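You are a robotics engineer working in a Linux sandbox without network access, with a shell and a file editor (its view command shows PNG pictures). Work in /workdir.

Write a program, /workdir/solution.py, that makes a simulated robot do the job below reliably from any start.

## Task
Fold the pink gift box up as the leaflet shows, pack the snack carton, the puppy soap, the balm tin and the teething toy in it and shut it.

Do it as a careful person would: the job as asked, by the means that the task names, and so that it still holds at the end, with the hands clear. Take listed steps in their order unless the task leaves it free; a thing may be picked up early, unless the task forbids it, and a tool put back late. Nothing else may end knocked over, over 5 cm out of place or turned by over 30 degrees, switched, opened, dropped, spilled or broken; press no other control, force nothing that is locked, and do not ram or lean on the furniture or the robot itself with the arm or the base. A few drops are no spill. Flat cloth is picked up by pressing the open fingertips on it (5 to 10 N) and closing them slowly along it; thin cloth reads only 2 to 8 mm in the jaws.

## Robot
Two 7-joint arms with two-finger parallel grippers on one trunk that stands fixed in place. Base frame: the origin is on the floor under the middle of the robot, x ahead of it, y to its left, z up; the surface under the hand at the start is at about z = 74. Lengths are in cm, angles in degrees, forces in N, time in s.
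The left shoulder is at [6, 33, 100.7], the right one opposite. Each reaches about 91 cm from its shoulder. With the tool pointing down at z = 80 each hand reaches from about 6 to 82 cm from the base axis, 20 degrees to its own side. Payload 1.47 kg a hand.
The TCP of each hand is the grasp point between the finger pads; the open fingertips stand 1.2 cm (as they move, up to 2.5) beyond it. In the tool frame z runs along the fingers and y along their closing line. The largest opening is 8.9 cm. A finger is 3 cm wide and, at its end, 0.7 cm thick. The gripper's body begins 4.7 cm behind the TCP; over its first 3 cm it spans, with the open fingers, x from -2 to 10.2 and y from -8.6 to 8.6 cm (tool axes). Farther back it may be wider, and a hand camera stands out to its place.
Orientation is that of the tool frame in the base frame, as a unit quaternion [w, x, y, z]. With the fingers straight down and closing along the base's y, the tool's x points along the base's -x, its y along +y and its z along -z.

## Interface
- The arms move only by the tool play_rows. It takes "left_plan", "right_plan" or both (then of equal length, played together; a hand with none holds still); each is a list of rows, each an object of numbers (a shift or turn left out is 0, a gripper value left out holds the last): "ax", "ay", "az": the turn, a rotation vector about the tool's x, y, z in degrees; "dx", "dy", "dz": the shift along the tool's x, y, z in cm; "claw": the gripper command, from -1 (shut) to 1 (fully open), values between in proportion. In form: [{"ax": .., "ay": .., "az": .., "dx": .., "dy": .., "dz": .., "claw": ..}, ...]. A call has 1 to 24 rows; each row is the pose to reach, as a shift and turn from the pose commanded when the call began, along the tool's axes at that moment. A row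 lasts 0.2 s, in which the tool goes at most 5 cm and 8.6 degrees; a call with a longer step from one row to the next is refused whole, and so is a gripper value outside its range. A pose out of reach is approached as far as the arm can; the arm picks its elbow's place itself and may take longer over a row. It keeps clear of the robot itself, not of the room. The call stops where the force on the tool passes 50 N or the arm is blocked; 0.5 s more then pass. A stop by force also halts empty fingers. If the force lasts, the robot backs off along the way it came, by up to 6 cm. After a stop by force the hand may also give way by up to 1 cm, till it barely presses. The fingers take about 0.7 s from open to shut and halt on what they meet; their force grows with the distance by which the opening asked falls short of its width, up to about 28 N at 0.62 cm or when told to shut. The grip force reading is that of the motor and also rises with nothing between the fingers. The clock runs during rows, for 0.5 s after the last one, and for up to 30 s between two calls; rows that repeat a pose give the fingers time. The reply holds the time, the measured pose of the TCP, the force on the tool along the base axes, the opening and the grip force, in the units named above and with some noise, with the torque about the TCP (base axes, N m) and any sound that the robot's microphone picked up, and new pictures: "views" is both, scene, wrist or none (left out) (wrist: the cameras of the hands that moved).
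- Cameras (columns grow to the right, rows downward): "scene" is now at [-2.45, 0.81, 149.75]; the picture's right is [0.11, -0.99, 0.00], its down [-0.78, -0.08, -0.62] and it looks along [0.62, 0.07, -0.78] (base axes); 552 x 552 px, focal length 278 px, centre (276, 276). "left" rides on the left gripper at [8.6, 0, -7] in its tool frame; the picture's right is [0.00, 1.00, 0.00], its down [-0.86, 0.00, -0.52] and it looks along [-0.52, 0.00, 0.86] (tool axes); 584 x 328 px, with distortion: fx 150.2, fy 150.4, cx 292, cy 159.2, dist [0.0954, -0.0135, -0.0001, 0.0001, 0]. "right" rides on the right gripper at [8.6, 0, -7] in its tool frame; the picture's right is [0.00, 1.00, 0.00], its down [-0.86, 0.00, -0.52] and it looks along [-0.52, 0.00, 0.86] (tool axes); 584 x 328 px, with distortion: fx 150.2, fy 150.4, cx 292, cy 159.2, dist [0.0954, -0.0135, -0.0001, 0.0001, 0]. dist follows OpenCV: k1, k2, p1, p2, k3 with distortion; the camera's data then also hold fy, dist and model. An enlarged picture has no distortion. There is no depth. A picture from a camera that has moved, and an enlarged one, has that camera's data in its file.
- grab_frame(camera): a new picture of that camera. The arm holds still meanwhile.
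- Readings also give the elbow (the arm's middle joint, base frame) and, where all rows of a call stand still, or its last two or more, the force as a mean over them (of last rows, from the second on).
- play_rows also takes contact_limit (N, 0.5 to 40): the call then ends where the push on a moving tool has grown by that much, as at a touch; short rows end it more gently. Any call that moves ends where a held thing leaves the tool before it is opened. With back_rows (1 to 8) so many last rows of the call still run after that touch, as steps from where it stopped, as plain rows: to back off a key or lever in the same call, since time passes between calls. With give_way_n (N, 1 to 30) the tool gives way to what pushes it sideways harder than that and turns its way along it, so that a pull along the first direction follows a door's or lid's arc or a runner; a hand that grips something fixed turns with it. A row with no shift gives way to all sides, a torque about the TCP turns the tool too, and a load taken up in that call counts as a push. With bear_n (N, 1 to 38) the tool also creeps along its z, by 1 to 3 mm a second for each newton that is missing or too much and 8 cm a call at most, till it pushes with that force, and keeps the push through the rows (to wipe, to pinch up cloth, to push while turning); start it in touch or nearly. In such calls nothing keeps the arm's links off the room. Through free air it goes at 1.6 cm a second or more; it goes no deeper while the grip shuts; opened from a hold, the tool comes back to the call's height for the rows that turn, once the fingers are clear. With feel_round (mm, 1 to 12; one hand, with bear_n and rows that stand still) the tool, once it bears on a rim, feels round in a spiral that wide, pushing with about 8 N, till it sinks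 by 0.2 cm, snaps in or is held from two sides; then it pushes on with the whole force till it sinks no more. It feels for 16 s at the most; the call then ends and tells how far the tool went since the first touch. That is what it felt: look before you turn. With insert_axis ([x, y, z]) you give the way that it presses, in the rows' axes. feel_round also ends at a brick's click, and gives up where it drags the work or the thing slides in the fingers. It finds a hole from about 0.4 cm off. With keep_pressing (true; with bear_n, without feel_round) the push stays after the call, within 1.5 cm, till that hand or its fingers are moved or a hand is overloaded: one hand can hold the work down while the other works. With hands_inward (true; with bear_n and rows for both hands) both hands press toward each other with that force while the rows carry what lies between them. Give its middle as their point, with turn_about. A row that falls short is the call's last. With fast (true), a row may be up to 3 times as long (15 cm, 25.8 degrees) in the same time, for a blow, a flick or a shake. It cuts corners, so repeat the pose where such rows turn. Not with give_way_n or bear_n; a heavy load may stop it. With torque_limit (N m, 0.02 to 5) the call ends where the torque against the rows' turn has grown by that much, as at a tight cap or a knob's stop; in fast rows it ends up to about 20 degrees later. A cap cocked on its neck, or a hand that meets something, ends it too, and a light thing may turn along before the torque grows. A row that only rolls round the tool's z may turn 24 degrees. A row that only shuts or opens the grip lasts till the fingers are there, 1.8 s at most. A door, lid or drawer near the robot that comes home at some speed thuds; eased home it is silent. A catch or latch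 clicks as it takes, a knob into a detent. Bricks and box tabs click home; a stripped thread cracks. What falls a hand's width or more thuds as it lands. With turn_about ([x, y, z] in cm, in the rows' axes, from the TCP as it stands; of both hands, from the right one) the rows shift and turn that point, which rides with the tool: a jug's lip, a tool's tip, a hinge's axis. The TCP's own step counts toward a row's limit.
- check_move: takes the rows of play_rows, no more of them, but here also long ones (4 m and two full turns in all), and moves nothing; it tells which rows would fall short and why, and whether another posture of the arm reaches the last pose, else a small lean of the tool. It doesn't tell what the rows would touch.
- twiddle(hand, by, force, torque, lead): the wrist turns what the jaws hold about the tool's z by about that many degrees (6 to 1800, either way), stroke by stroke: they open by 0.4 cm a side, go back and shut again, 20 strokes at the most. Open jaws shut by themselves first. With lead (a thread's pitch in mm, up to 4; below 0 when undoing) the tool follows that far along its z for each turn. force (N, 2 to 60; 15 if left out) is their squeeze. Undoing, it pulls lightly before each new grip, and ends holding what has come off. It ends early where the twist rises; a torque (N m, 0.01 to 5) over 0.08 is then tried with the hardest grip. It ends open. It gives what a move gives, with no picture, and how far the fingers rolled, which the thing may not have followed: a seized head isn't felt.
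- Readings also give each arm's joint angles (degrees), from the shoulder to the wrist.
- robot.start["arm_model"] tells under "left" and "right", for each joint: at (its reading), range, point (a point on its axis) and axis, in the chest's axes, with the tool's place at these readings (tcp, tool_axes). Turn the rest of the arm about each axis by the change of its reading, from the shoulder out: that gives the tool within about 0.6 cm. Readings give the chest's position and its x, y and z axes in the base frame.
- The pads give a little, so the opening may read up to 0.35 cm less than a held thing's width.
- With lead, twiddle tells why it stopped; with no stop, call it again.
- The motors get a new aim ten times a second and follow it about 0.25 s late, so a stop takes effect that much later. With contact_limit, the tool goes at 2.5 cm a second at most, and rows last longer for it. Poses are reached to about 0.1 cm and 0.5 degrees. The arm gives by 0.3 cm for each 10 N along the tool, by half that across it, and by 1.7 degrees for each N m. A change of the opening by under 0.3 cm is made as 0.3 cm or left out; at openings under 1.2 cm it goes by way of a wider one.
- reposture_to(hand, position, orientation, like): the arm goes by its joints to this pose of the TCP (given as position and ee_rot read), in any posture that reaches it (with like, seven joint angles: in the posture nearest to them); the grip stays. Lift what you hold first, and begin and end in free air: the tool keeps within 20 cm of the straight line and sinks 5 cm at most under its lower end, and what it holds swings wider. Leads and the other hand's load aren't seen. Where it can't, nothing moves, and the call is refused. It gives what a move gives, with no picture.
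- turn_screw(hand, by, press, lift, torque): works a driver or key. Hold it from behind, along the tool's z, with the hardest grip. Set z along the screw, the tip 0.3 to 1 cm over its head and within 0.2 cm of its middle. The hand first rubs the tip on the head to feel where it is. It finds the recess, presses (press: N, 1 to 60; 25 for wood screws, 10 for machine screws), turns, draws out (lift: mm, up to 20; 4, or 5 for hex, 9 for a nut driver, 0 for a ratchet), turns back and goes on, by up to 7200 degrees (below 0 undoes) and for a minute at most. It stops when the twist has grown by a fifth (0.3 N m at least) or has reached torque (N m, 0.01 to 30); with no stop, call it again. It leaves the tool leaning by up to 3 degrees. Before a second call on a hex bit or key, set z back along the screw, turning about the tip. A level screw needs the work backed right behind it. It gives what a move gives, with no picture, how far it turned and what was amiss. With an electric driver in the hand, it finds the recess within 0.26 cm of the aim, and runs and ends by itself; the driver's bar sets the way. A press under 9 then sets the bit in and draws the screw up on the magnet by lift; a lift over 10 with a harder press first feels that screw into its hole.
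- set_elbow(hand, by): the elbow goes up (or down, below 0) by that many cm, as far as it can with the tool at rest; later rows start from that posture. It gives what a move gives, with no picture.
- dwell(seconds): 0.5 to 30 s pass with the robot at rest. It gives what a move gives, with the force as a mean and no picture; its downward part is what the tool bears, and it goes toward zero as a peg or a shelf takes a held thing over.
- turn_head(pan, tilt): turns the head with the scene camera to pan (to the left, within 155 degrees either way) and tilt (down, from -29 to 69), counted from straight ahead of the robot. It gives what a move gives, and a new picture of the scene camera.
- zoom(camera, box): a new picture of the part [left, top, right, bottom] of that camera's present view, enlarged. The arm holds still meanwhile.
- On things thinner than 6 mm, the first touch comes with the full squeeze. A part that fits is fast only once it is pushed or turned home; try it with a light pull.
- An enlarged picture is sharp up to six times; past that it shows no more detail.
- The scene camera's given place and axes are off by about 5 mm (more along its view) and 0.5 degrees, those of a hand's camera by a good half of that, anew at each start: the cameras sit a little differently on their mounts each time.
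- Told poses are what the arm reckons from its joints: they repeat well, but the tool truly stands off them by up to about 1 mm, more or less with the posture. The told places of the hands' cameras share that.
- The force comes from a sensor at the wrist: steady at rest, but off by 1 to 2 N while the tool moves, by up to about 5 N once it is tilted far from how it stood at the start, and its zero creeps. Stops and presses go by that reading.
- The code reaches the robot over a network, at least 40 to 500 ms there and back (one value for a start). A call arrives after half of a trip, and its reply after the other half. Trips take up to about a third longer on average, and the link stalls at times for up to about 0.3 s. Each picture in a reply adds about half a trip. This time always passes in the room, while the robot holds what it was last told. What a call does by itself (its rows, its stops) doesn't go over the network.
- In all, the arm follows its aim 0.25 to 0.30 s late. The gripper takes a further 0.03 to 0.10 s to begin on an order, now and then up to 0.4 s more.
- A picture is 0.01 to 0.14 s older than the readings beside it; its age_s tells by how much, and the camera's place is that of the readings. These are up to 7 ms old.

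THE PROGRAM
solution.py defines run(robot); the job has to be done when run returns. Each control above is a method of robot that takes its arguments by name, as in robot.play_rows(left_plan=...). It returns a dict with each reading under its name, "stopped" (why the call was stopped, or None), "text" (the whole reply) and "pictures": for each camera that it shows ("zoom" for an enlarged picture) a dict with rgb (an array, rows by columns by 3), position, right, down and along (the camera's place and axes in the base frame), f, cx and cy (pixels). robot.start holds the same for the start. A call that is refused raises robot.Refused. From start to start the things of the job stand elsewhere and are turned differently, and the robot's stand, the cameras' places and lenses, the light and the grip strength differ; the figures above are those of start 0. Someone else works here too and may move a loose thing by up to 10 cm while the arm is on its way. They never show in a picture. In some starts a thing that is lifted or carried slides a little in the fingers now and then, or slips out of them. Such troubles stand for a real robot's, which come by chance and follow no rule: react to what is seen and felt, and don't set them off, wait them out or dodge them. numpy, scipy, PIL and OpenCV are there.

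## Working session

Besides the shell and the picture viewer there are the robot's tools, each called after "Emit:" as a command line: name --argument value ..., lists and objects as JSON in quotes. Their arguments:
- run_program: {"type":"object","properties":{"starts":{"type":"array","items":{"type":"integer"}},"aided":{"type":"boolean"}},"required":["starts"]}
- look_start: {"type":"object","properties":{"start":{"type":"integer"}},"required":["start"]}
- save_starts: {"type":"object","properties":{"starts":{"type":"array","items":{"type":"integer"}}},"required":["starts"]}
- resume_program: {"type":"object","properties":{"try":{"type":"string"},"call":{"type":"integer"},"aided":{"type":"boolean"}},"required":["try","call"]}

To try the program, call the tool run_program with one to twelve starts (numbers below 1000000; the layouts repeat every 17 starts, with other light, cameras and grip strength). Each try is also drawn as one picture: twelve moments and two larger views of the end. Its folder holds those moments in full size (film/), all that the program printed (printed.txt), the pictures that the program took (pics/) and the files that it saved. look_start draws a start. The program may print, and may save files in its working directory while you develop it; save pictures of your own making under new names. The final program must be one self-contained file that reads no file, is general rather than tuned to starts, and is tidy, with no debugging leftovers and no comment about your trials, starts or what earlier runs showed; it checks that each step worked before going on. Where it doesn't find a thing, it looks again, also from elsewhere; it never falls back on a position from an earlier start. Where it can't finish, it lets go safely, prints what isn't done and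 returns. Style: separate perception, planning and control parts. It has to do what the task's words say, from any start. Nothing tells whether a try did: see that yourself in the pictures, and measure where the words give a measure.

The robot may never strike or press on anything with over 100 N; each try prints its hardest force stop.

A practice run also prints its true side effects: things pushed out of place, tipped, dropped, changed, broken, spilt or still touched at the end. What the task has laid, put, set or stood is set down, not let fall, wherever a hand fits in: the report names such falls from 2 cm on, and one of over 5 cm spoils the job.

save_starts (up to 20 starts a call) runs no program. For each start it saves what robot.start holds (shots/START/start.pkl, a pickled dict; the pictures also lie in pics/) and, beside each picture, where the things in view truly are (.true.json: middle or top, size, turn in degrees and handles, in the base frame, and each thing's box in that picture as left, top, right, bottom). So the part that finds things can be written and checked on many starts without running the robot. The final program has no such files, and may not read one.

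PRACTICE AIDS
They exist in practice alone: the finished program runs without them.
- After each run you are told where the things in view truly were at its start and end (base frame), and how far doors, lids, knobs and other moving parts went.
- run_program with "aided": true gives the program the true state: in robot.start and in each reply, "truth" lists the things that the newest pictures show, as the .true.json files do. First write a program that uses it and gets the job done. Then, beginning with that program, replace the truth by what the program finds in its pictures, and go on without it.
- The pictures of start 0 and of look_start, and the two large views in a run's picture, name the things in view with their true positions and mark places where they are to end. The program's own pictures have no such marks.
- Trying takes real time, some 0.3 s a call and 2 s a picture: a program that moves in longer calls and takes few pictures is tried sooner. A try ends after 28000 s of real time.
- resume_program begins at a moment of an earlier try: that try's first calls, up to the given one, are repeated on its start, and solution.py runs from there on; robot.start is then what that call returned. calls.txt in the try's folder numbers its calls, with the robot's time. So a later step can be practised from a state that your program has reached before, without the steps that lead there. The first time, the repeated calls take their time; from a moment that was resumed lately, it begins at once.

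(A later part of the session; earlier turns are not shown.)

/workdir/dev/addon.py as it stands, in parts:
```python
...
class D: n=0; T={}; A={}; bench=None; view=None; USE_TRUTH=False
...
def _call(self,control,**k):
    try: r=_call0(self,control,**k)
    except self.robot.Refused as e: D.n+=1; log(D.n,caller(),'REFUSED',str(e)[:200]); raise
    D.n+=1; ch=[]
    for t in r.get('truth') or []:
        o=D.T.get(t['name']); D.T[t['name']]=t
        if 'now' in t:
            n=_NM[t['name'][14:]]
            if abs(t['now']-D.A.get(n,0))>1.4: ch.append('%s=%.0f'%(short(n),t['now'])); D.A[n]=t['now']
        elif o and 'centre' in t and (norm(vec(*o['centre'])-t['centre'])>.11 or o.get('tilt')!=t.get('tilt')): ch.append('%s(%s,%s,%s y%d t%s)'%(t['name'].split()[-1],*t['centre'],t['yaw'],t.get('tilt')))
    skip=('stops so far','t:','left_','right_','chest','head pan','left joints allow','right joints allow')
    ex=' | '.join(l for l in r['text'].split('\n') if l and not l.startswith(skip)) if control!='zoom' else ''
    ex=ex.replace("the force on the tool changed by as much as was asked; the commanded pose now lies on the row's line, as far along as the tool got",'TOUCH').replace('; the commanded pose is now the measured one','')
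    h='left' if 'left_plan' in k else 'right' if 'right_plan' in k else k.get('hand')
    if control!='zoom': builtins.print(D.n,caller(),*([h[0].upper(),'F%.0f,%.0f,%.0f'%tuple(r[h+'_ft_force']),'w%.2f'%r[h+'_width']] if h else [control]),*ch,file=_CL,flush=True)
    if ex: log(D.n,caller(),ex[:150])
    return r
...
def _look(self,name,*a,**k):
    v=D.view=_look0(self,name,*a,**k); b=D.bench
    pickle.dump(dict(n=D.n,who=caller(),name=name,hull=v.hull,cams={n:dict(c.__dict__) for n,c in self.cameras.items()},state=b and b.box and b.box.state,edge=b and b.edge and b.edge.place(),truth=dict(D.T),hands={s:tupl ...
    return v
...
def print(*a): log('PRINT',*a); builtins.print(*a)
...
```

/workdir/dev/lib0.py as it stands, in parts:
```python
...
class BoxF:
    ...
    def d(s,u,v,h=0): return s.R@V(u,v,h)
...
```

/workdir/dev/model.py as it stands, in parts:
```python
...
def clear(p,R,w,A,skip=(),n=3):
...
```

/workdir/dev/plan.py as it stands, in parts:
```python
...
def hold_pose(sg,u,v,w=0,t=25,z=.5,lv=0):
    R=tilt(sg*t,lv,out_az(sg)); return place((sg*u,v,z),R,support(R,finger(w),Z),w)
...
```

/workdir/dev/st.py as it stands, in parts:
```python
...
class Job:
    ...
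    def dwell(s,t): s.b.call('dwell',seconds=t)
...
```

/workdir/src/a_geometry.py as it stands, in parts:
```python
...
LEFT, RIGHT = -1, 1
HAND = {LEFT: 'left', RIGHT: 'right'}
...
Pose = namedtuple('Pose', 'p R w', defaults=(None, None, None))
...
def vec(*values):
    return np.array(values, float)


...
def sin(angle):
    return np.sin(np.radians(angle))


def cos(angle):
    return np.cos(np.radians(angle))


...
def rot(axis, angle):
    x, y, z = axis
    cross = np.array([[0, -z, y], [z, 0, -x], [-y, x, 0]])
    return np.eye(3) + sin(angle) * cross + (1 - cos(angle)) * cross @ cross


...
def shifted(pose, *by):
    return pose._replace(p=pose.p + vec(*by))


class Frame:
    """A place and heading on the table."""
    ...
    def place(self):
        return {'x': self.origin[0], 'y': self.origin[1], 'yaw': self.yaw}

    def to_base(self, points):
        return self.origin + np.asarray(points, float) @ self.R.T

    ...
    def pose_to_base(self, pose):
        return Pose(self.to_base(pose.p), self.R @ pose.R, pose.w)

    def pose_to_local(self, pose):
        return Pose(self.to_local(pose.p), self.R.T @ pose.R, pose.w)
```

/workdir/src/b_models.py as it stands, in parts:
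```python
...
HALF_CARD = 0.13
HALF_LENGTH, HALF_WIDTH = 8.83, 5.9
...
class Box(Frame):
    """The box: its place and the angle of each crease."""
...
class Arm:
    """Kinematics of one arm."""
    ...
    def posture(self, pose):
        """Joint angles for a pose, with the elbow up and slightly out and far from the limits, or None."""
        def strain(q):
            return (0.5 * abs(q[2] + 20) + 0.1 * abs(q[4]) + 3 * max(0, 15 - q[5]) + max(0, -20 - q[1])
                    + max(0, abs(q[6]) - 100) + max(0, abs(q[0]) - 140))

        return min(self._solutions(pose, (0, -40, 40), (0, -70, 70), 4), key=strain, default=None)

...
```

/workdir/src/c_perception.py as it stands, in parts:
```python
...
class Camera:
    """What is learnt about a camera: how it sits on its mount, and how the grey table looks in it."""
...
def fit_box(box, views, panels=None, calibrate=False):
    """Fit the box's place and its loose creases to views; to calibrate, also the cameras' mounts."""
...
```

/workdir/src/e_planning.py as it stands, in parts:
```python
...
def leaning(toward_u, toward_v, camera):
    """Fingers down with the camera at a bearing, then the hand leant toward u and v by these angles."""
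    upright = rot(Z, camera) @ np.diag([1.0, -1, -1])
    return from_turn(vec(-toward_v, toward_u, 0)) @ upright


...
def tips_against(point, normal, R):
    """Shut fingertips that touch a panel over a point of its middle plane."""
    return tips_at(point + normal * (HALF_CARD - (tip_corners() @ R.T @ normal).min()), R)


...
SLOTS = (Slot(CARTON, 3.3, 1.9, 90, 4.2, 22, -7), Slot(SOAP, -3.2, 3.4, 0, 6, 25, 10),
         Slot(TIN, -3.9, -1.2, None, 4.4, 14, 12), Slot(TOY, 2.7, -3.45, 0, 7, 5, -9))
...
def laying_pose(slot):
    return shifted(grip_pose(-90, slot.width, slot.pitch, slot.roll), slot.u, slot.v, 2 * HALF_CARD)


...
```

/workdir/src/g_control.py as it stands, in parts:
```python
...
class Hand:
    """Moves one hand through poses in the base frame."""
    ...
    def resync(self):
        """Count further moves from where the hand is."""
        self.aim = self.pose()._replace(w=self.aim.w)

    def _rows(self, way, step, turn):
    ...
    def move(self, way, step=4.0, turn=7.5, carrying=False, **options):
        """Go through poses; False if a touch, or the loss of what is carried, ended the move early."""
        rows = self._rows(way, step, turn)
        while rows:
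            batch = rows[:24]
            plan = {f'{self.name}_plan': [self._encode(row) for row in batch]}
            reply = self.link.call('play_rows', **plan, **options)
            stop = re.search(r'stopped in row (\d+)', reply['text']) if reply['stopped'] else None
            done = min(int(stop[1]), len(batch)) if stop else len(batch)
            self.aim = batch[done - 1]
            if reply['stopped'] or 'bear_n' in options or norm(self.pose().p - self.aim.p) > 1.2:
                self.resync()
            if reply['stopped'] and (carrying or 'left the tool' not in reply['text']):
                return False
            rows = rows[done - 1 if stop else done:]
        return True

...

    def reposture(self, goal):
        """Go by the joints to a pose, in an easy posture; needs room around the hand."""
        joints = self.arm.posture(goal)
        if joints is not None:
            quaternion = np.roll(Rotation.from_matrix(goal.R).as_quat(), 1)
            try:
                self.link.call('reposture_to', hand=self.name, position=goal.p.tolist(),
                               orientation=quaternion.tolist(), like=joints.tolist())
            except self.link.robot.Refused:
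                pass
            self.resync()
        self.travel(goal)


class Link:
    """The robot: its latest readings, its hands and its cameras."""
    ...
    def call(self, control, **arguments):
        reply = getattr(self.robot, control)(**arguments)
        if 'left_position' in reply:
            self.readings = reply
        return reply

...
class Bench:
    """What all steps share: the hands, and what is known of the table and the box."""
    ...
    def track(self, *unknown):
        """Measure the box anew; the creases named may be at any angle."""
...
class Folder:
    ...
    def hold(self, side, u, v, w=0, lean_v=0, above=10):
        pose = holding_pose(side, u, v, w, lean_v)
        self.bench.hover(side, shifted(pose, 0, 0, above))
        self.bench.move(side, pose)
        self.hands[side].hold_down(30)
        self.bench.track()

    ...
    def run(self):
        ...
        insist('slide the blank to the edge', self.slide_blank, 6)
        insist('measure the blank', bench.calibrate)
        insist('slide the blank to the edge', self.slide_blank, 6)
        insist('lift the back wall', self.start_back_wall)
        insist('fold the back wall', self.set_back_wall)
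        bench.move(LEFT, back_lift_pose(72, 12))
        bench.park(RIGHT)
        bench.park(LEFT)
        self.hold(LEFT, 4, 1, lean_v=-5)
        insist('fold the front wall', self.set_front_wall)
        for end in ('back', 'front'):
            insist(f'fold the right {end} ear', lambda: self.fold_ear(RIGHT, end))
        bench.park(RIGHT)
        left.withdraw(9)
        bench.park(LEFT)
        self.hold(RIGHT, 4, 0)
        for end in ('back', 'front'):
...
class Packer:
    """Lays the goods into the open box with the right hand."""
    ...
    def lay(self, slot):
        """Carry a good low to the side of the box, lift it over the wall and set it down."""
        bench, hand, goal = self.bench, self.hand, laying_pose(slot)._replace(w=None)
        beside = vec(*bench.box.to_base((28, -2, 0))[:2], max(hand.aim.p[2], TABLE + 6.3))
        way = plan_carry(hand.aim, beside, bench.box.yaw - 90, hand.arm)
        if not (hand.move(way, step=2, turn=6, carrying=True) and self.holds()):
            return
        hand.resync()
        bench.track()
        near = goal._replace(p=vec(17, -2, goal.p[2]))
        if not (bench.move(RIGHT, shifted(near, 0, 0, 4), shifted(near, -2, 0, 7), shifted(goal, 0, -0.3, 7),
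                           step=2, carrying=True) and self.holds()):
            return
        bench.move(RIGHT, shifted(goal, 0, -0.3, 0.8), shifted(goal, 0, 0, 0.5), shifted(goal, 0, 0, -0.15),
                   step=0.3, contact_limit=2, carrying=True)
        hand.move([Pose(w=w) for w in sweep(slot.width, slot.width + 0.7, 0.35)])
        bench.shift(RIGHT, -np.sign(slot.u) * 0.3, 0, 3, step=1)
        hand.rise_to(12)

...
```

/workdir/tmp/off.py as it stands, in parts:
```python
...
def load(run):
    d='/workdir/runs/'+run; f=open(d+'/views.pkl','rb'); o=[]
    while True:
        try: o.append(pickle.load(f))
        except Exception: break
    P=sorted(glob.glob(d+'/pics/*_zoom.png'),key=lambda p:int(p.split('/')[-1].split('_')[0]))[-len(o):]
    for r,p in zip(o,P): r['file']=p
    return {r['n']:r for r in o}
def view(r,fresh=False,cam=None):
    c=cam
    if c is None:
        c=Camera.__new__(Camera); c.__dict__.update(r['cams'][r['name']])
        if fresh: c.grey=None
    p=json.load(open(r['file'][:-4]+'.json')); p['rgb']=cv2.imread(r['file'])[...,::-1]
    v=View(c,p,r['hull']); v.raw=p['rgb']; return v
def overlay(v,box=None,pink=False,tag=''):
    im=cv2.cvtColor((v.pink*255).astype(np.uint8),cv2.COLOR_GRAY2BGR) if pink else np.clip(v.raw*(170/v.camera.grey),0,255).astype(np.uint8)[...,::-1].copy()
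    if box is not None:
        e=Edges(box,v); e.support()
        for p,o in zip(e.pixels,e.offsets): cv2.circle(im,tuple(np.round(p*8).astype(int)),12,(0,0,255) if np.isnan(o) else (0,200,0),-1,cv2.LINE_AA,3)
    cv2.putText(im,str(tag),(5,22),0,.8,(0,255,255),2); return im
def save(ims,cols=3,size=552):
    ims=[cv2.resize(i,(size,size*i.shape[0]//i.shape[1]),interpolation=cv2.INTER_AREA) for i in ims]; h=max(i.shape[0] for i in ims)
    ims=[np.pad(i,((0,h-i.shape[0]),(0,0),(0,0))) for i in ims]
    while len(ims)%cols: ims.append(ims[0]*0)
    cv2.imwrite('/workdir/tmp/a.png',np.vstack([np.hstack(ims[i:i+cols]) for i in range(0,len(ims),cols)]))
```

```bash
cd /workdir; grep -n "hold(" dev/e0[4-9].py dev/e1*.py | cut -c1-200; grep -n "def hold_pose" -A4 dev/plan.py; python3 -c "
exec(open('tmp/off.py').read())
R=load('039_start5')
save([overlay(view(R[n]),None,tag=n) for n in (82,113,122)])
for n in (71,82,122,131):
    r=R[n]; b=Box(r['state']); p=b.pose_to_local(Pose(*r['hands'][-1])); print(n,p.p,p.R[:,2],p.R[:,1])
"; cat tmp/c.py | head -40; sed -n 1,80p dev/model.py
```

```text
dev/e04.py:6:    j.hold(-1,4,.6); j.front(); j.look('walls')
dev/e04.py:8:    j.hold(1,4,0); j.ear(-1,1); j.ear(-1,-1); j.look('ears')
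dev/e07.py:3:    j.drag(45,20,-90); j.hold(-1,4,2.5)
dev/e08.py:6:    j.hold(-1,4,1.5); j.front(); j.look('walls')
dev/e08.py:8:    j.hold(1,4,0); j.ear(-1,1); j.ear(-1,-1); j.look('ears')
32:def hold_pose(sg,u,v,w=0,t=25,z=.5,lv=0):
33-    R=tilt(sg*t,lv,out_az(sg)); return place((sg*u,v,z),R,support(R,finger(w),Z),w)
34-def side_chain(sg,v,al,ph,top=None):
35-    d=lambda a:V(sg*cd(a),0,sd(a)); tp=np.interp(ph,[0,30,115,180],[0,16,105,90]) if al>45 else np.interp(ph,[0,30,180],[0,16,170])
36-    if top: tp=top
71 [-3.78  1.43  3.03] [ 0.42  0.09 -0.9 ] [-0.02  1.    0.1 ]
82 [-3.83  1.56  3.04] [ 0.42  0.1  -0.9 ] [-0.02  0.99  0.1 ]
122 [-3.84  1.61  3.06] [ 0.42  0.1  -0.9 ] [-0.01  0.99  0.11]
131 [-3.77  1.24  3.06] [ 0.43  0.07 -0.9 ] [0.06 0.99 0.11]
exec(open('/workdir/dev/lib0.py').read().split('import builtins')[0]); exec(open('/workdir/dev/model.py').read()); exec(open('/workdir/dev/plan.py').read())
K={h:Kin(MODEL[h],V(0,0,100.7)) for h in MODEL}
def ck(tag,W,A,skip=(),other=None,h=None):
    q=None
    if h:
        q=[]
        for c in((43,22),(53.5,22)):
            B=BoxF(c,-90); x=K[h].best(B(*W[0]),B.R@W[1],h); q.append(None if x is None else x.round().astype(int))
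    print(tag,*['%.1f %s/%s'%c for c in clear(*W,A,skip,3)],'' if other is None else 'H%.1f'%hand_gap(W,other),*(q or []),sep=' | ')
def _mirror(P): return [(-u,v) for u,v in P][::-1]
def _sym(P): return list(P)+_mirror(P)
def _panels():
    D={}
    D['base']=(None,None,None,_sym([(8.83,-5.9),(8.83,5.9)]))
    D['front']=('base',(0,-5.9),(-1,0),_sym([(.01,-10.55),(.75,-10.85),(1.1,-11.65),(8.5,-11.65),(8.5,-5.9)]))
    D['back']=('base',(0,5.9),(1,0),_sym([(8.5,5.9),(8.5,11.73)]))
    D['lid']=('back',(0,11.73),(1,0),_sym([(7.75,11.73),(7.75,23.16)]))
    D['flap']=('lid',(0,23.16),(1,0),_sym([(7.25,23.16),(7.25,26.0),(6.95,27.15),(6.1,28.0),(4.95,28.3)]))
    ear=[(8.48,6.05),(13.7,6.1),(14,6.45),(14,9.85),(11.5,11.25),(8.48,11.45)]
    for s,n in((1,'R'),(-1,'L')):
        m=lambda P:[(s*u,v) for u,v in P][::s]
        ax=(0,-s)
        D['fear'+n]=('front',(s*8.48,0),ax,m([(u,-v) for u,v in ear][::-1]))
        D['bear'+n]=('back',(s*8.48,0),ax,m(ear))
        D['outer'+n]=('base',(s*8.83,0),ax,m([(8.83,-6),(14.65,-6),(14.65,6),(8.83,6)]))
        D['top'+n]=('outer'+n,(s*14.65,0),ax,m([(14.65,-5.65),(15.31,-5.62),(15.31,5.62),(14.65,5.65)]))
        D['inner'+n]=('top'+n,(s*15.31,0),ax,m([(15.31,-5.62),(20.9,-5.3),(20.9,5.3),(15.31,5.62)]))
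        D['wing'+n]=('lid',(s*7.75,0),ax,m([(7.75,12),(8.9,12.15),(9.9,12.8),(11.2,14.4),(12.6,16.8),(12.6,20.75),(7.75,22.35)]))
    return D
PANELS=_panels()
def panel_frames(A):
    F={}
    for n,(par,pt,ax,_) in PANELS.items():
        if par is None: F[n]=(np.eye(3),V(0,0,.13)); continue
        R,t=F[par]; Q=rot(V(*ax,0),A.get(n,0)); c=V(*pt,0)
        F[n]=(R@Q,t+R@(c-Q@c))
    return F
def _cub(x0,x1,y0,y1,z0,z1,d=.5):
    g=np.stack(np.meshgrid(*[np.linspace(a,b,max(2,int(abs(b-a)/d)+1)) for a,b in((x0,x1),(y0,y1),(z0,z1))],indexing='ij'),-1)
    m=np.ones(g.shape[:3],bool); m[1:-1,1:-1,1:-1]=False
    return g[m]
def _bar(a,b,r,xw):
    return np.vstack([_cub(-xw,xw,-r,r,-r,r,1.0)+V(0,*(V(*a)+(V(*b)-V(*a))*t)) for t in np.linspace(0,1,8)])
def hand_parts(w):
    t=tipz(w); h=w/2; P={}
    for s in(1,-1):
        S=V(1,s,1)
        P['pad%+d'%s]=_cub(-1.5,1.5,h,h+.66,t-4,t,.3)*S
        P['plate%+d'%s]=_cub(-.75,.75,h+.6,h+1.25,t-4.5,t-.9,.3)*S
        k=(h+4.4-.09*w,t-6.9-.13*w)
        P['link%+d'%s]=np.vstack([_bar((h+1.05,t-4.6),k,.55,.7),_bar(k,(3.5,-9.5),.55,.7),_bar((h+1.05,t-4.6),(2,-7.5),.5,1.35)])*S
    P['body']=np.vstack([_cub(-x,x,-5,5,z,z-.01,.7) for z in np.arange(-4.7,-26,-.8) for x in [min(3.8,2.1+(-4.7-z)*.17)]])
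    P['box']=_cub(-5.6,-3.2,-1.6,1.6,-12.2,-8.1)
    P['cam']=np.vstack([_cub(-1.3,1.3,-1.25,1.25,-1.3,1.3)@rot(Y,-31).T+V(9.1,0,-8.3)]+[_cub(-.5,.5,-.5,.5,-.5,.5)+V(8.5-5*t,0,-9.2-3.3*t) for t in np.linspace(0,1,7)])
    return P
def poly_dist(L,poly):
    poly=np.array(poly,float); a=poly; e=np.roll(poly,-1,0)-a; d=L[:,None,:2]-a
    t=np.clip((d*e).sum(-1)/(e*e).sum(-1),0,1); dd=np.linalg.norm(d-t[...,None]*e,axis=-1).min(1)
    cr=((a[:,1]>L[:,1:2])!=((a+e)[:,1]>L[:,1:2]))&(d[...,0]<e[:,0]*d[...,1]/np.where(e[:,1]==0,1e-9,e[:,1]))
    dd[cr.sum(1)%2==1]=0
    return np.hypot(dd,L[:,2])-.13
def clear(p,R,w,A,skip=(),n=3):
    F=panel_frames(A); o=[]
    for k,P in hand_parts(w).items():
        Q=p+P@R.T
        if not k.startswith(('pad','plate')): o.append((Q[:,2].min(),k,'table'))
        for nm,(Rp,t) in F.items():
            if k.startswith(('pad','plate')) and nm in skip: continue
            o.append((poly_dist((Q-t)@Rp,PANELS[nm][3]).min(),k,nm))
    return [(round(float(d),2),a,b) for d,a,b in sorted(o)[:n]]
def hand_gap(a,b):
    from scipy.spatial import cKDTree
    Q=[p+np.vstack(list(hand_parts(w).values()))@R.T for p,R,w in(a,b)]
    return cKDTree(Q[0]).query(Q[1])[0].min()
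def lean(tilt,toward,cam):
    """box-frame rotation: hand leans by tilt toward azimuth `toward` (deg from +u), camera at azimuth cam"""
    return rot(V(-sd(toward),cd(toward),0),tilt)@frame(-Z,V(cd(cam),sd(cam),0))
```

View /workdir/tmp/a.png

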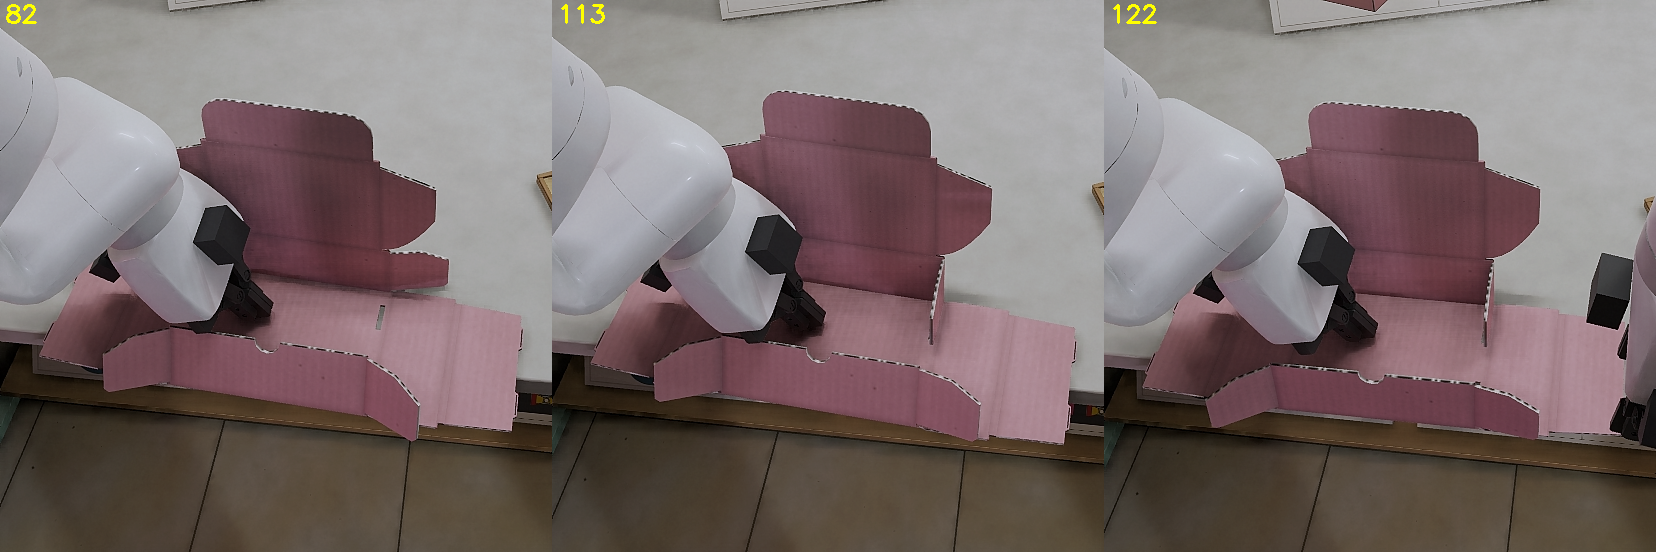

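```bash
cd /workdir; cat > tmp/t4.py <<'E'
exec(open('tmp/c.py').read())
for u,v,lv,t in((4,1.4,-5,25),(4,1.5,0,25),(4,1.8,0,25),(4,1.2,0,25),(4,1.5,0,15),(5,1.5,0,15),(6,1.5,0,25),(6.5,1.0,0,30)):
    W=hold_pose(-1,u,v,0,t,z=.26,lv=lv)
    F=[min(c for c in clear(*W,dict(front=a,fearL=-28,back=0),(),60) if c[2] in('front','fearL'))+(a,) for a in range(90,156,4)]
    B=min(c for c in clear(*W,dict(back=89,bearL=-17),(),60) if c[2] in('back','lid','wingL','flap','bearL'))
    print(u,v,lv,t,min(F),min(F[:9]),B)
E
python3 tmp/t4.py; grep -n "def back_pose" -A6 dev/plan.py; sed -n 1,22p runs/026_start5/log.txt | cut -c1-150
```

```text
4 1.4 -5 25 (0.39, 'link-1', 'front', 118) (0.39, 'link-1', 'front', 118) (-0.12, 'body', 'lid')
4 1.5 0 25 (0.66, 'link-1', 'front', 122) (0.66, 'link-1', 'front', 122) (-0.13, 'link+1', 'lid')
4 1.8 0 25 (0.83, 'link-1', 'front', 118) (0.83, 'link-1', 'front', 118) (-0.13, 'body', 'lid')
4 1.2 0 25 (0.52, 'link-1', 'front', 118) (0.52, 'link-1', 'front', 118) (-0.13, 'body', 'flap')
4 1.5 0 15 (0.85, 'link-1', 'front', 126) (0.87, 'link-1', 'front', 122) (-0.13, 'link+1', 'lid')
5 1.5 0 15 (0.85, 'link-1', 'front', 126) (0.87, 'link-1', 'front', 122) (-0.13, 'link+1', 'lid')
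6 1.5 0 25 (0.66, 'link-1', 'front', 122) (0.66, 'link-1', 'front', 122) (-0.13, 'link+1', 'wingL')
6.5 1.0 0 30 (0.3, 'link-1', 'front', 122) (0.3, 'link-1', 'front', 122) (-0.11, 'body', 'wingL')
16:def back_pose(a,gap=0,out=0):
17-    R=tilt(-np.interp(a,[60,120],[55,35]),0,90)
18-    return against(V(-5.5-out,5.9,.13)+19.2*V(0,cd(a),sd(a)),V(0,sd(a),-cd(a)),R,0,gap)
19-def front_pose(a,u=5):
20-    t=np.interp(a,[40,120],[38,28]); R=tilt(0,-t,90)
21-    d=V(0,-cd(a),sd(a)); n=V(0,-sd(a),-cd(a)); H=V(u,-5.9,.13)
22-    e=np.interp(a,[0,25,50],[2.0,1.5,1.1]); dl=max(0,90-t-a)
  [7] stopped in row 3 (left hand): the held thing left the tool; the commanded pose is now the measured one
[8] drag [-0.7  3.6  8.9] 42.3 19.7 -89 
  [9] stopped in row 1 (left hand): the held thing left the tool; the commanded pose is now the measured one
[18] tipped [-0.29  0.51  0.8 ] 42.1 19.7 -89 t10
[20] look under 42.0 19.7 -89 t10
[26] hold [ 4.13 -4.27 26.3 ] 42.0 19.7 -90  back=7 lid=6
[27] 30 [-1.1  0.8 -0.6] 42.0 19.7 -90  flap=1 back=23 lid=12
[28] 85 [0.2 0.5 0. ] 42.0 19.7 -90  back=78
[29] look 85 42.0 19.7 -90  lid=11
[30] rel [0.4 0.2 0.5] 42.0 19.7 -90  back=32 lid=1
  [31] right short by 2.0
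[35] hold [ 3.2 -4.3 27.2] 41.9 19.6 -90 
[36] 130 [0.  0.3 0.6] 41.9 19.6 -90  lid=8 back=124
[37] slid [0.4 1.2 1.8] 41.9 19.6 -90  back=127 lid=1
[38] look slid 41.9 19.6 -90 
  [39] left short by 1.3
[39] 160 [ 1.1  4.1 18.2] 41.9 19.6 -90  back=142 bearL=-10 bearR=-10
[40] look 160 41.9 19.6 -90 
[41] held [-0.5  2.6 10.6] 41.8 19.6 -90  back=150 bearL=-36 bearR=-36
  [42] left short by 1.4
[42] rel [ 0.3  0.1 -0.1] 41.8 19.6 -90  back=90 bearL=-18 bearR=-18
  [45] stopped in row 3 (right hand): the held thing left the tool; the commanded pose is now the measured one
```

```bash
cd /workdir
grep -n "^MODEL" dev/lib0.py | cut -c1-200
cat > tmp/res.py <<'E'
exec(open('/workdir/tmp/off.py').read())
run,n=sys.argv[1],int(sys.argv[2])
R=load(run); k=max(i for i in R if i<=n); r=R[k]
box=Box(r['state'])
if r['name']=='scene': box=fit_box(box,[view(r)])
L=lambda v: v.tolist() if hasattr(v,'tolist') else v
cams={n:{a:L(b) for a,b in c.items()} for n,c in r['cams'].items()}
src=open('/workdir/dev/lib0.py').read(); G={}; exec(src.split('import builtins')[0],G)
work=r.get('work') or dict(x=Frame(**r['edge']).to_base((2,2,0))[0],y=Frame(**r['edge']).to_base((2,2,0))[1],yaw=r['edge']['yaw'])
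F=lambda d:{a:float(b) for a,b in d.items()}
open('/workdir/dev/state.py','w').write('''
def resume(robot):
    CAMS=%r
    s=dict(robot.dwell(seconds=.5)); s['arm_model']=%r; s['chest position']=[0,0,100.7]
    class Rb:
        start=s
        def __getattr__(self,a): return getattr(robot,a)
    l=Link.__new__(Link); l.robot=Rb(); l.readings=s; l.hands={side:Hand(l,side) for side in HAND}; l.cameras={}; D.n=%d
    for n,c in CAMS.items():
        l.cameras[n]=Camera.__new__(Camera); l.cameras[n].__dict__.update({a:np.array(b) if isinstance(b,list) else b for a,b in c.items()})
    for h in l.hands.values():
        if h.aim.w<1.2: h.aim=h.aim._replace(w=0)
    l.head=Pose(np.array(%r),np.array(%r))
    b=Bench(l); b.box=Box(%r); b.edge=Frame(**%r); b.work=Frame(**%r); b.track(); return b
'''%(cams,G['MODEL'],n+1,*[L(x) for x in view([x for x in R.values() if x['name']=='scene'][0]).told[:2]],F(box.state),F(r['edge']),F(work)))
print(k,r['who'],{a:round(b,1) for a,b in F(box.state).items() if abs(b)>2})
E
cat >> tmp/off.py <<'E'
_G={}; exec(open('/workdir/dev/lib0.py').read().split('import builtins')[0],_G)
ARM={s:Arm(s,_G['MODEL'][HAND[s]],vec(0,0,100.7)) for s in HAND}
E
python3 - <<'E'
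import re
s=open('/workdir/dev/addon.py').read()
s=s.replace("""'w%.2f'%r[h+'_width']] if h else [control]),*ch,file=_CL""","""'w%.2f'%r[h+'_width']] if h else [control]),*ch,*(['|'+','.join('%d'%q for q in r[h+'_joint angles'])] if h else []),file=_CL""")
s=s.replace("edge=b and b.edge and b.edge.place(),","edge=b and b.edge and b.edge.place(),work=b and b.work and b.work.place(),")
open('/workdir/dev/addon.py','w').write(s)
E
python3 tmp/res.py 039_start5 230; python3 -c "
exec(open('tmp/off.py').read())
print(ARM[1].limits.T); print(ARM[1].points, ARM[1].axes, ARM[1].zero)
for c in ((49.2,16.4),(60,16.4),(49,24),(60,22)):
  B=Frame(*c,-90)
  for s in SLOTS: print(c,s.good.name,ARM[1].posture(B.pose_to_base(laying_pose(s))),ARM[1].posture(B.pose_to_base(shifted(laying_pose(s),0,0,7))))
"
```

```text
159:MODEL={'left': {'at': [71.24, -28.91, -49.84, 121.08, -22.15, 79.29, -150.57], 'range': [[-175.0, 175.0], [-116.0, 118.0], [-175.0, 175.0], [-3.0, 181.0], [-175.0, 175.0], [-95.0, 178.0], [-175.0,
230 track {'front': 90.5, 'back': 87.3, 'lid': 2.7, 'flap': 3.1, 'left front ear': 93.2, 'left back ear': 90.1, 'left outer': 90.0, 'left top': 90.0, 'left inner': 90.0, 'left wing': 2.6, 'right front ear': 85.0, 'right back ear': 89.4, 'right outer': 90.0, 'right top': 90.0, 'right inner': 90.0, 'x': 49.3, 'y': 16.5, 'yaw': -89.9}
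[[-175. -116. -175.   -3. -175.  -95. -175.]
 [ 175.  118.  175.  181.  175.  178.  175.]]
[[  6.   -33.   100.7 ]
 [  6.   -33.   100.7 ]
 [  5.47 -42.69 128.34]
 [  9.75 -39.85 129.42]
 [ 38.1  -19.19 131.05]
 [ 38.1  -19.19 131.05]
 [ 43.99 -14.37 121.36]] [[ 0.    0.    1.  ]
 [-1.    0.05  0.  ]
 [-0.02 -0.33  0.94]
 [-0.58  0.77  0.26]
 [ 0.76  0.63 -0.17]
 [-0.64  0.77 -0.  ]
 [ 0.   -0.   -1.  ]] [  86.89  -19.35  -51.72  112.28  -15.38   80.28 -140.54]
(49.2, 16.4) snack carton [  62.59   42.44  -13.42   93.65  -20.51   38.4  -112.68] [  64.52   35.66  -15.27   92.86  -17.89   45.53 -116.9 ]
(49.2, 16.4) puppy soap [  55.07   44.97   -5.85   92.6   -26.61   21.48 -102.97] [  49.46   37.4     1.8    92.5   -29.62   29.8  -103.86]
(49.2, 16.4) balm tin [  35.85   44.14   19.26   93.92  -33.95   29.12 -102.9 ] [  45.52   35.01    8.43   94.58  -15.56   33.58 -115.15]
(49.2, 16.4) teething toy [  60.39   44.68   -9.88   85.33   -3.03   54.65 -125.47] [  66.95   39.77  -18.81   83.13    2.72   62.69 -129.88]
(60, 16.4) snack carton [  51.01   56.28   -9.5    68.79  -17.6    46.   -123.68] [  52.34   50.37  -11.2    67.85  -14.9    52.44 -127.31]
(60, 16.4) puppy soap [  43.57   59.2     1.26   67.02  -22.78   30.9  -116.53] [  48.95   52.48   -6.53   67.9   -10.43   35.89 -124.54]
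(60, 16.4) balm tin [  40.64   55.88    7.48   70.52  -12.74   36.04 -125.53] [  47.93   49.37   -3.36   69.82    0.81   42.6  -132.88]
(60, 16.4) teething toy [  55.17   63.08  -18.41   53.96    7.05   67.46 -137.13] [  54.33   58.48  -17.57   50.31    5.16   75.31 -137.26]
(49, 24) snack carton [  64.49   54.33  -12.16   71.89  -16.35   49.29 -113.34] [  65.86   48.51  -13.93   70.7   -14.18   55.89 -116.84]
(49, 24) puppy soap [  58.5    56.54   -4.74   71.22  -21.97   32.24 -104.54] [  63.05   50.17  -10.89   71.71  -12.34   37.56 -111.76]
(49, 24) balm tin [  46.76   54.66   14.43   73.42  -26.86   37.49 -105.85] [  61.61   47.29   -6.92   73.54   -0.7    41.86 -120.39]
(49, 24) teething toy [  67.49   60.45  -19.4    58.77    8.33   67.39 -127.03] [  66.54   55.56  -18.34   55.41    6.01   75.15 -126.86]
(60, 22) snack carton [  52.49   70.13   -9.23   43.12  -14.6    58.5  -124.6 ] [  57.63   66.77  -23.25   40.51    0.24   64.97 -131.63]
(60, 22) puppy soap [  50.13   73.67   -5.15   40.49  -11.53   42.84 -121.21] [  50.91   67.27   -6.56   40.98   -8.91   48.59 -123.63]
(60, 22) balm tin [  49.5    68.49   -1.48   46.84   -2.15   46.58 -128.12] [  56.67   64.37  -18.73   44.75   16.4    54.59 -134.99]
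(60, 22) teething toy None None
```

```bash
cd /workdir; python3 - <<'E'
s=open('src/g_control.py').read()
s=s.replace("""            rows = rows[done - 1 if stop else done:]
""","""            rows = self._rows(rows[done - 1 if stop else done:], step, turn)
""")
s=s.replace("""        hand.resync()
        bench.track()
        near = goal""","""        hand.lift_elbow()
        bench.track()
        near = goal""")
s=s.replace("""    def reposture(self, goal):
        \"\"\"Go by""","""    def lift_elbow(self):
        try:
            self.link.call('set_elbow', hand=self.name, by=30)
        except self.link.robot.Refused:
            pass
        self.resync()

    def reposture(self, goal):
        \"\"\"Go by""")
s=s.replace("self.hold(LEFT, 4, 1, lean_v=-5)","self.hold(LEFT, 4, 2)")
open('src/g_control.py','w').write(s)
E
cat > dev/x2.py <<'E'
@guarded
def run(robot):
    b=resume(robot); Packer(b).run()
E
./mk state x2
```

```text
1721 solution.py
```

Emit:
resume_program --try "039_start5" --call 230 --aided true

```text
start 5: the program ran to its end; ended at 719 s after 79 calls; force stops 0; side effects: snack carton was let fall 4 cm into its place; picture: runs/040_start5/film.png
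truly, at the start (base frame, cm): pink gift box middle [55.5, 22.3, 74.1], turned -88.0 degrees; snack carton middle [59.9, -24.0, 75.8], turned -159.0 degrees; pink gift box inside top [55.9, 22.3, 74.3], turned -88.0 degrees; puppy soap middle [65.9, -29.1, 75.7], turned -152.0 degrees; balm tin middle [60.9, -16.2, 75.7], turned -156.0 degrees; teething toy middle [54.9, -11.8, 75.7], turned -151.0 degrees; pink gift box right front ear middle [47.3, 10.8, 74.1], turned to -0.0 degrees (shut 90.0, open 0.0); pink gift box front wall middle [46.7, 21.9, 74.1], turned to 0.0 degrees (shut 90.0, open 0.0); pink gift box right outer wall middle [56.0, 10.6, 74.1], turned to -0.0 degrees (shut 90.0, open 0.0); pink gift box right wall top middle [56.1, 7.3, 74.1], turned to 0.0 degrees (shut 90.0, open 0.0); pink gift box right inner wall middle [56.3, 4.2, 74.1], turned to 0.0 degrees (shut 90.0, open 0.0); gift goods board middle [60.1, -20.7, 74.6], turned -156.0 degrees; pink gift box left front ear middle [46.4, 33.0, 74.1], turned to -0.0 degrees (shut 90.0, open 0.0); pink gift box right back ear middle [64.6, 11.6, 74.1], turned to 0.0 degrees (shut 90.0, open 0.0); pink gift box back wall middle [64.3, 22.7, 74.1], turned to -0.0 degrees (shut 90.0, open 0.0); pink gift box left outer wall middle [55.0, 34.0, 74.1], turned to -0.0 degrees (shut 90.0, open 0.0)
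truly, at the end (base frame, cm): pink gift box middle [49.3, 16.3, 74.1], turned -90.0 degrees; snack carton middle [50.9, 9.8, 76.4], turned -1.0 degrees; pink gift box inside top [49.7, 16.3, 74.3], turned -90.0 degrees; puppy soap middle [65.9, -29.1, 75.7], turned -152.0 degrees; balm tin middle [60.9, -16.2, 75.7], turned -156.0 degrees; teething toy middle [54.9, -11.8, 75.7], turned -151.0 degrees; pink gift box lid middle [55.2, 16.3, 85.7], turned to 0.7 degrees (shut 90.0, open 0.0); pink gift box tuck flap middle [55.2, 16.3, 94.0], turned to 1.1 degrees (shut 90.0, open 0.0); pink gift box right lid wing middle [55.3, 6.5, 85.8], turned to -1.1 degrees (shut 90.0, open 0.0); pink gift box right wall top middle [49.3, 7.8, 79.9], turned to 93.9 degrees (shut 90.0, open 0.0); pink gift box left lid wing middle [55.2, 26.2, 85.8], turned to 0.0 degrees (shut 90.0, open 0.0); pink gift box left wall top middle [49.2, 24.8, 79.9], turned to 94.5 degrees (shut 90.0, open 0.0); pink gift box front wall middle [43.4, 16.3, 77.0], turned to 89.6 degrees (shut 90.0, open 0.0); pink gift box back wall middle [55.2, 16.3, 77.1], turned to 89.4 degrees (shut 90.0, open 0.0); pink gift box right inner wall middle [49.3, 8.1, 77.1], turned to 86.4 degrees (shut 90.0, open 0.0); pink gift box right outer wall middle [49.3, 7.5, 77.1], turned to 89.6 degrees (shut 90.0, open 0.0)
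truly, parts that move: pink gift box right front ear turns from 90 (shut) to 0 (open) degrees: -0 at the start, -53.7 to 154.4 on the way, 89.5 at the end; pink gift box front wall turns from 90 (shut) to 0 (open) degrees: 0 at the start, -0.1 to 153.3 on the way, 89.6 at the end; pink gift box right outer wall turns from 90 (shut) to 0 (open) degrees: -0 at the start, -0 to 90.5 on the way, 89.6 at the end; pink gift box right wall top turns from 90 (shut) to 0 (open) degrees: 0 at the start, -0.4 to 126.5 on the way, 93.9 at the end; pink gift box right inner wall turns from 90 (shut) to 0 (open) degrees: 0 at the start, 0 to 109.1 on the way, 86.4 at the end; pink gift box left front ear turns from 90 (shut) to 0 (open) degrees: -0 at the start, -53.7 to 153.1 on the way, 89.5 at the end; pink gift box right back ear turns from 90 (shut) to 0 (open) degrees: 0 at the start, -31.1 to 149.9 on the way, 89.5 at the end; pink gift box back wall turns from 90 (shut) to 0 (open) degrees: -0 at the start, -0.9 to 148.9 on the way, 89.4 at the end
```

```bash
cd /workdir; cut -c1-170 runs/040_start5/detail.txt | head -60
```

```text
# 232  1.5 7.2 -0.1 e(0.05 0.09 0.1) 338/363
233 pack.search R F1,-0,-1 w0.00 Lbe=90 |90,-16,-62,128,-1,51,88
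234 pack.search R F-0,0,-1 w8.87 |103,-36,-65,131,-48,58,-24
235 pack.search R F0,0,-1 w8.87 |106,-46,-64,134,-67,65,-91
# 236 pack.search carton board [40.43 11.03] e [0.45 0.08] 5
237 pack.approach R F0,-1,-1 w8.87 front=90 |163,-50,-127,64,-36,103,3
238 pack.approach R F0,0,-0 w8.87 |161,-53,-130,72,-38,93,5
# 239 pack.approach carton board [40.34 10.55] e [-0.03  0.17] -1
240 pack.pick R F0,-0,-1 w5.85 |160,-56,-131,74,-37,89,11
241 pack.pick R F0,-0,-1 w5.85 |161,-57,-133,75,-38,86,11
242 pack.pick R F1,-0,-0 w4.17 carton(59.8,-23.9,75.8 y-160 t0) |161,-58,-133,75,-38,86,11
   grip 9.8 4.17
243 pack.pick R F1,-0,-1 w4.17 carton(59.9,-23.9,78.7 y-160 t0) |161,-55,-131,74,-37,89,11
244 pack.lay R F-0,-0,-1 w4.17 carton(47.8,-12.3,78.6 y-57 t0) Rbe=90 |151,-40,-108,123,-67,69,-42
245 pack.lay R F0,0,-1 w4.17 carton(48.2,-11.5,78.7 y0 t0) |130,-42,-99,137,-86,48,-88
   grip 10.4 4.17
246 pack.lay R F0,-0,-1 w4.17 |157,-13,-131,140,-62,20,-98
# 246 pack.lay right hand out of reach, approached as far as the arm can: row 1
# 247 pack.lay 1.5 7.2 -0.1 e(0.06 0.10 0.1) 340/363
248 pack.lay R F-0,0,-1 w4.17 carton(49.9,9.1,82.5 y0 t7) back=89 |175,-75,-90,98,-97,95,-88
# 248 pack.lay right hand out of reach, approached as far as the arm can: row 13 (row 13: joint 1 at its end (1 is at the shoulder); short by 0.8 cm and 0.0 degrees)
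# 248 pack.lay right SHORT 4.3 cm 0 deg [175. -75. -91.  99. -97.  95. -88.]
   grip 11.0 4.17
249 pack.lay R F-0,0,-1 w4.17 carton(50.0,9.1,82.3 y0 t7) |175,-75,-91,98,-97,94,-88
# 249 pack.lay right hand out of reach, approached as far as the arm can: row 2 (row 2: joint 1 at its end (1 is at the shoulder); short by 0.4 cm and 0.0 degrees)
250 pack.lay R F0,0,-1 w4.17 carton(50.2,9.1,82.1 y0 t7) |175,-75,-91,98,-97,94,-88
# 250 pack.lay right hand out of reach, approached as far as the arm can: row 2 (row 2: joint 1 at its end (1 is at the shoulder); short by 0.4 cm and 0.0 degrees)
251 pack.lay R F-0,0,-1 w4.17 carton(50.3,9.1,81.9 y0 t7) |175,-75,-91,98,-97,94,-88
# 251 pack.lay right hand out of reach, approached as far as the arm can: row 2 (row 2: joint 1 at its end (1 is at the shoulder); short by 0.4 cm and 0.0 degrees)
252 pack.lay R F-0,-0,-1 w4.17 carton(50.4,9.1,81.8 y-1 t7) |175,-76,-90,98,-98,95,-87
# 252 pack.lay right hand out of reach, approached as far as the arm can: row 2 (row 2: joint 1 at its end (1 is at the shoulder); short by 0.5 cm and 0.0 degrees)
253 pack.lay R F-0,0,-2 w4.17 carton(50.5,9.2,81.3 y-1 t7) |175,-81,-87,98,-103,99,-88
# 253 pack.lay right hand out of reach, approached as far as the arm can: row 3 (row 3: joint 1 at its end (1 is at the shoulder); short by 0.5 cm and 0.0 degrees)
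254 pack.lay R F-0,0,-1 w4.17 carton(50.6,9.2,81.2 y-1 t6) |175,-81,-87,98,-103,98,-88
# 254 pack.lay right hand out of reach, approached as far as the arm can: row 2 (row 2: joint 1 at its end (1 is at the shoulder); short by 0.4 cm and 0.0 degrees)
255 pack.lay R F-0,1,1 w4.17 carton(50.7,9.3,81.0 y-1 t6) |175,-81,-88,98,-103,98,-88
# 255 pack.lay right hand out of reach, approached as far as the arm can: row 3 (row 3: joint 1 at its end (1 is at the shoulder); short by 0.5 cm and 0.0 degrees) |
256 pack.lay R F-0,0,-1 w4.88 box(49.3,16.3,74.1 y-90 t0) carton(50.9,9.8,76.4 y-1 t90) |175,-81,-88,98,-103,97,-88
257 pack.lay R F-0,-0,-1 w4.88 |175,-77,-88,97,-99,97,-88
# 257 pack.lay right hand out of reach, approached as far as the arm can: row 4 (row 4: joint 1 at its end (1 is at the shoulder); short by 0.6 cm and 0.0 degrees)
258 pack.is_packed R F0,0,-1 w4.88 |175,-74,-88,96,-96,96,-89
259 pack.is_packed.travel R F0,0,-1 w8.87 |175,-70,-90,101,-100,85,-85
# 259 pack.is_packed.travel right hand out of reach, approached as far as the arm can: row 9 (row 9: joint 1 at its end (1 is at the shoulder); short by 0.4 cm and 5.0 de
# 259 pack.is_packed.travel right SHORT 1.5 cm 20 deg [ 175.  -70.  -90.  101. -100.   86.  -86.]
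# 260 pack.is_packed carton box [7.57 4.86] e [ 3.23 -0.86] -15
261 pack.search R F-0,-0,-1 w8.87 |175,-59,-89,97,-89,83,-88
262 pack.search R F-0,0,-1 w8.87 |118,-65,-64,133,-79,84,-87
# 263 pack.search carton NOT FOUND
264 pack.search.stand_aside L F-0,-0,0 w0.00 |-48,-10,24,121,18,75,29
265 pack.search.stand_aside L F-0,0,0 w0.00 |-3,-20,-9,131,-3,68,79
266 pack.search.stand_aside L F0,0,0 w8.87 |-3,-20,-9,131,-3,69,78
267 pack.search.stand_aside R F-0,0,-1 w8.87 |118,-64,-61,130,-77,86,-88
268 pack.search.stand_aside R F0,0,-1 w8.87 |-2,-20,-10,131,-3,68,79
269 pack.search.stand_aside R F0,0,-1 w8.87 |-2,-20,-10,131,-3,68,79
# 270 pack.search carton NOT FOUND
271 pack.is_packed.travel R F0,-0,-1 w8.87 |30,-1,1,124,-3,55,-29
272 pack.is_packed.travel R F0,0,-1 w8.87 |39,33,16,85,-19,58,-118
# 273 pack.is_packed carton box [7.53 3.78] e [ 2.15 -0.82] -18
274 pack.search R F0,-0,-2 w8.87 |38,30,17,79,-18,66,-120
275 pack.search R F-0,-0,-1 w8.87 |26,-15,1,138,-18,35,-123
```

```bash
cd /workdir; cat > tmp/t5.py <<'E'
exec(open('tmp/off.py').read())
def blp(angle,aside,lean,az):
    up, behind = vec(0, cos(angle), sin(angle)), vec(0, sin(angle), -cos(angle))
    R = rot(Z, az) @ leaning(-lean, 0, 90)
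    return tips_against(vec(-5.5 - aside, HALF_WIDTH, HALF_CARD) + 19.2 * up, behind, R),np.degrees(np.arcsin(R[:,2]@behind))
G={}; exec(open('tmp/c.py').read(),G)
for a,lean,az in((8,55,20),(8,55,0),(8,60,15),(8,62,15),(14,70,15),(18,72,12),(25,72,8),(35,72,0),(50,66,0),(70,55,0),(85,47,0)):
    P,sl=blp(a,0,lean,az)
    print(a,lean,az,'slope %.0f'%sl,G['clear'](P.p,P.R,0,dict(back=a),('flap',),2),[None if (q:=ARM[-1].posture(Frame(*c,-90).pose_to_base(P))) is None else q.round().astype(int).tolist() for c in((41.6,18),(41.6,26),(52.6,18))])
E
python3 tmp/t5.py; grep -c . runs/039_start1/log.txt; tmp/lg 039_start1 | sed -n 18,40p
```

```text
8 55 20 slope 37 [(-0.08, 'body', 'wingL'), (-0.08, 'pad-1', 'lid')] [[14, 46, -27, 102, 90, 70, -48], [-7, 46, -12, 97, 76, 67, -48], [3, 63, -17, 69, 82, 67, -32]]
8 55 0 slope 35 [(0.54, 'pad+1', 'lid'), (0.54, 'pad-1', 'lid')] [[0, 54, -14, 82, 68, 79, -46], [-9, 58, -14, 74, 63, 85, -47], None]
8 60 15 slope 32 [(-0.05, 'pad+1', 'lid'), (-0.05, 'pad-1', 'lid')] [[8, 50, -24, 96, 88, 77, -51], [-1, 53, -24, 90, 83, 82, -51], [3, 70, -24, 60, 89, 79, -34]]
8 62 15 slope 30 [(-0.32, 'link-1', 'table'), (-0.11, 'pad+1', 'lid')] [[7, 51, -23, 96, 89, 78, -52], [-2, 54, -23, 90, 83, 83, -52], [3, 71, -25, 60, 91, 80, -35]]
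14 70 15 slope 23 [(0.06, 'pad+1', 'lid'), (0.14, 'pad-1', 'lid')] [[2, 52, -20, 96, 91, 84, -54], [-7, 55, -20, 89, 85, 89, -53], [1, 72, -24, 60, 97, 86, -37]]
18 72 12 slope 21 [(0.28, 'pad+1', 'lid'), (0.32, 'pad-1', 'lid')] [[1, 52, -20, 93, 89, 88, -54], [-9, 56, -19, 85, 83, 93, -52], [-1, 74, -24, 55, 96, 90, -36]]
25 72 8 slope 20 [(0.56, 'pad+1', 'lid'), (0.56, 'pad-1', 'lid')] [[1, 51, -21, 91, 85, 92, -52], [-9, 55, -20, 83, 80, 97, -51], [-3, 74, -24, 51, 93, 94, -34]]
35 72 0 slope 15 [(0.97, 'pad+1', 'lid'), (0.97, 'pad-1', 'lid')] [[1, 51, -23, 86, 80, 99, -50], [-10, 56, -21, 77, 75, 104, -49], [-7, 79, -23, 35, 89, 102, -28]]
50 66 0 slope 15 [(0.9, 'pad-1', 'lid'), (0.98, 'pad+1', 'lid')] [[-1, 37, -18, 97, 70, 91, -48], [-7, 42, -22, 89, 68, 100, -49], [-5, 58, -14, 61, 73, 95, -33]]
70 55 0 slope 11 [(0.87, 'pad-1', 'lid'), (1.31, 'pad+1', 'lid')] [[2, 18, -16, 112, 59, 80, -42], [-8, 22, -16, 106, 54, 88, -45], [1, 38, -17, 83, 63, 87, -34]]
85 47 0 slope 3 [(1.2, 'pad-1', 'lid'), (1.42, 'link+1', 'flap')] [[5, 4, -16, 123, 50, 73, -36], [-1, 9, -21, 117, 46, 81, -41], [4, 24, -16, 97, 54, 79, -32]]
52
60 start_back_wall.hover -0.0 0.2 0.3 e(-0.00 0.03 0.1) 372/385
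62 start_back_wall.hover -0.0 0.2 0.3 e(0.01 0.04 0.1) 261/284
72 start_back_wall 0.0 0.3 -2.0 e(-0.02 -0.04 -0.2) 252/270 back=9/7
74 start_back_wall right SHORT 2.3 cm 1 deg [ 28.  45.  18.  94.  14.  27. 118.]
75 start_back_wall 0.2 0.3 -4.2 e(-0.06 0.01 -0.4) 269/293 back=34/32
77 set_back_wall.hold.hover 0.3 0.3 -4.6 e(-0.02 -0.06 0.2) 346/353
80 set_back_wall.hold 0.2 0.4 -4.8 e(-0.02 -0.01 0.0) 341/343
83 set_back_wall left SHORT 1.3 cm 1 deg [-10.  24.  17. 119.  21.  39. -17.]
85 set_back_wall left SHORT 1.2 cm 1 deg [-11.   6.  16. 124.  22.  59. -12.]
89 set_back_wall 0.2 0.2 -4.4 e(0.00 0.06 -0.6) 390/394 back=89/130
95 hold.hover 0.2 0.2 -4.4 e(0.01 0.05 -0.6) 331/345
98 hold 0.3 0.4 -4.5 e(-0.01 0.04 0.3) 312/325
103 set_front_wall right SHORT 1.4 cm 1 deg [ 36.  39.  20. 101. -62.  42. 103.]
109 set_front_wall 0.3 0.8 -3.1 e(-0.03 -0.02 -0.3) 354/366 front=113/113
118 fold_ear 0.3 0.8 -3.5 e(-0.02 0.04 0.3) 364/377 Lfe=-18/-24 Rbe=89/89
127 fold_ear 0.2 1.3 -0.4 e(-0.01 0.05 0.4) 310/316 Rfe=-3/-6
136 fold_ear 0.2 1.7 2.3 e(-0.02 0.05 0.1) 315/327 Rfe=-3/-6
145 fold_ear 0.3 2.0 4.9 e(-0.08 0.03 -0.3) 321/343 front=120/115 Rfe=-3/-6
Traceback (most recent call last):
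<run_path>.Unfinished: could not fold the right front ear
END calls 145 t 373.4
```

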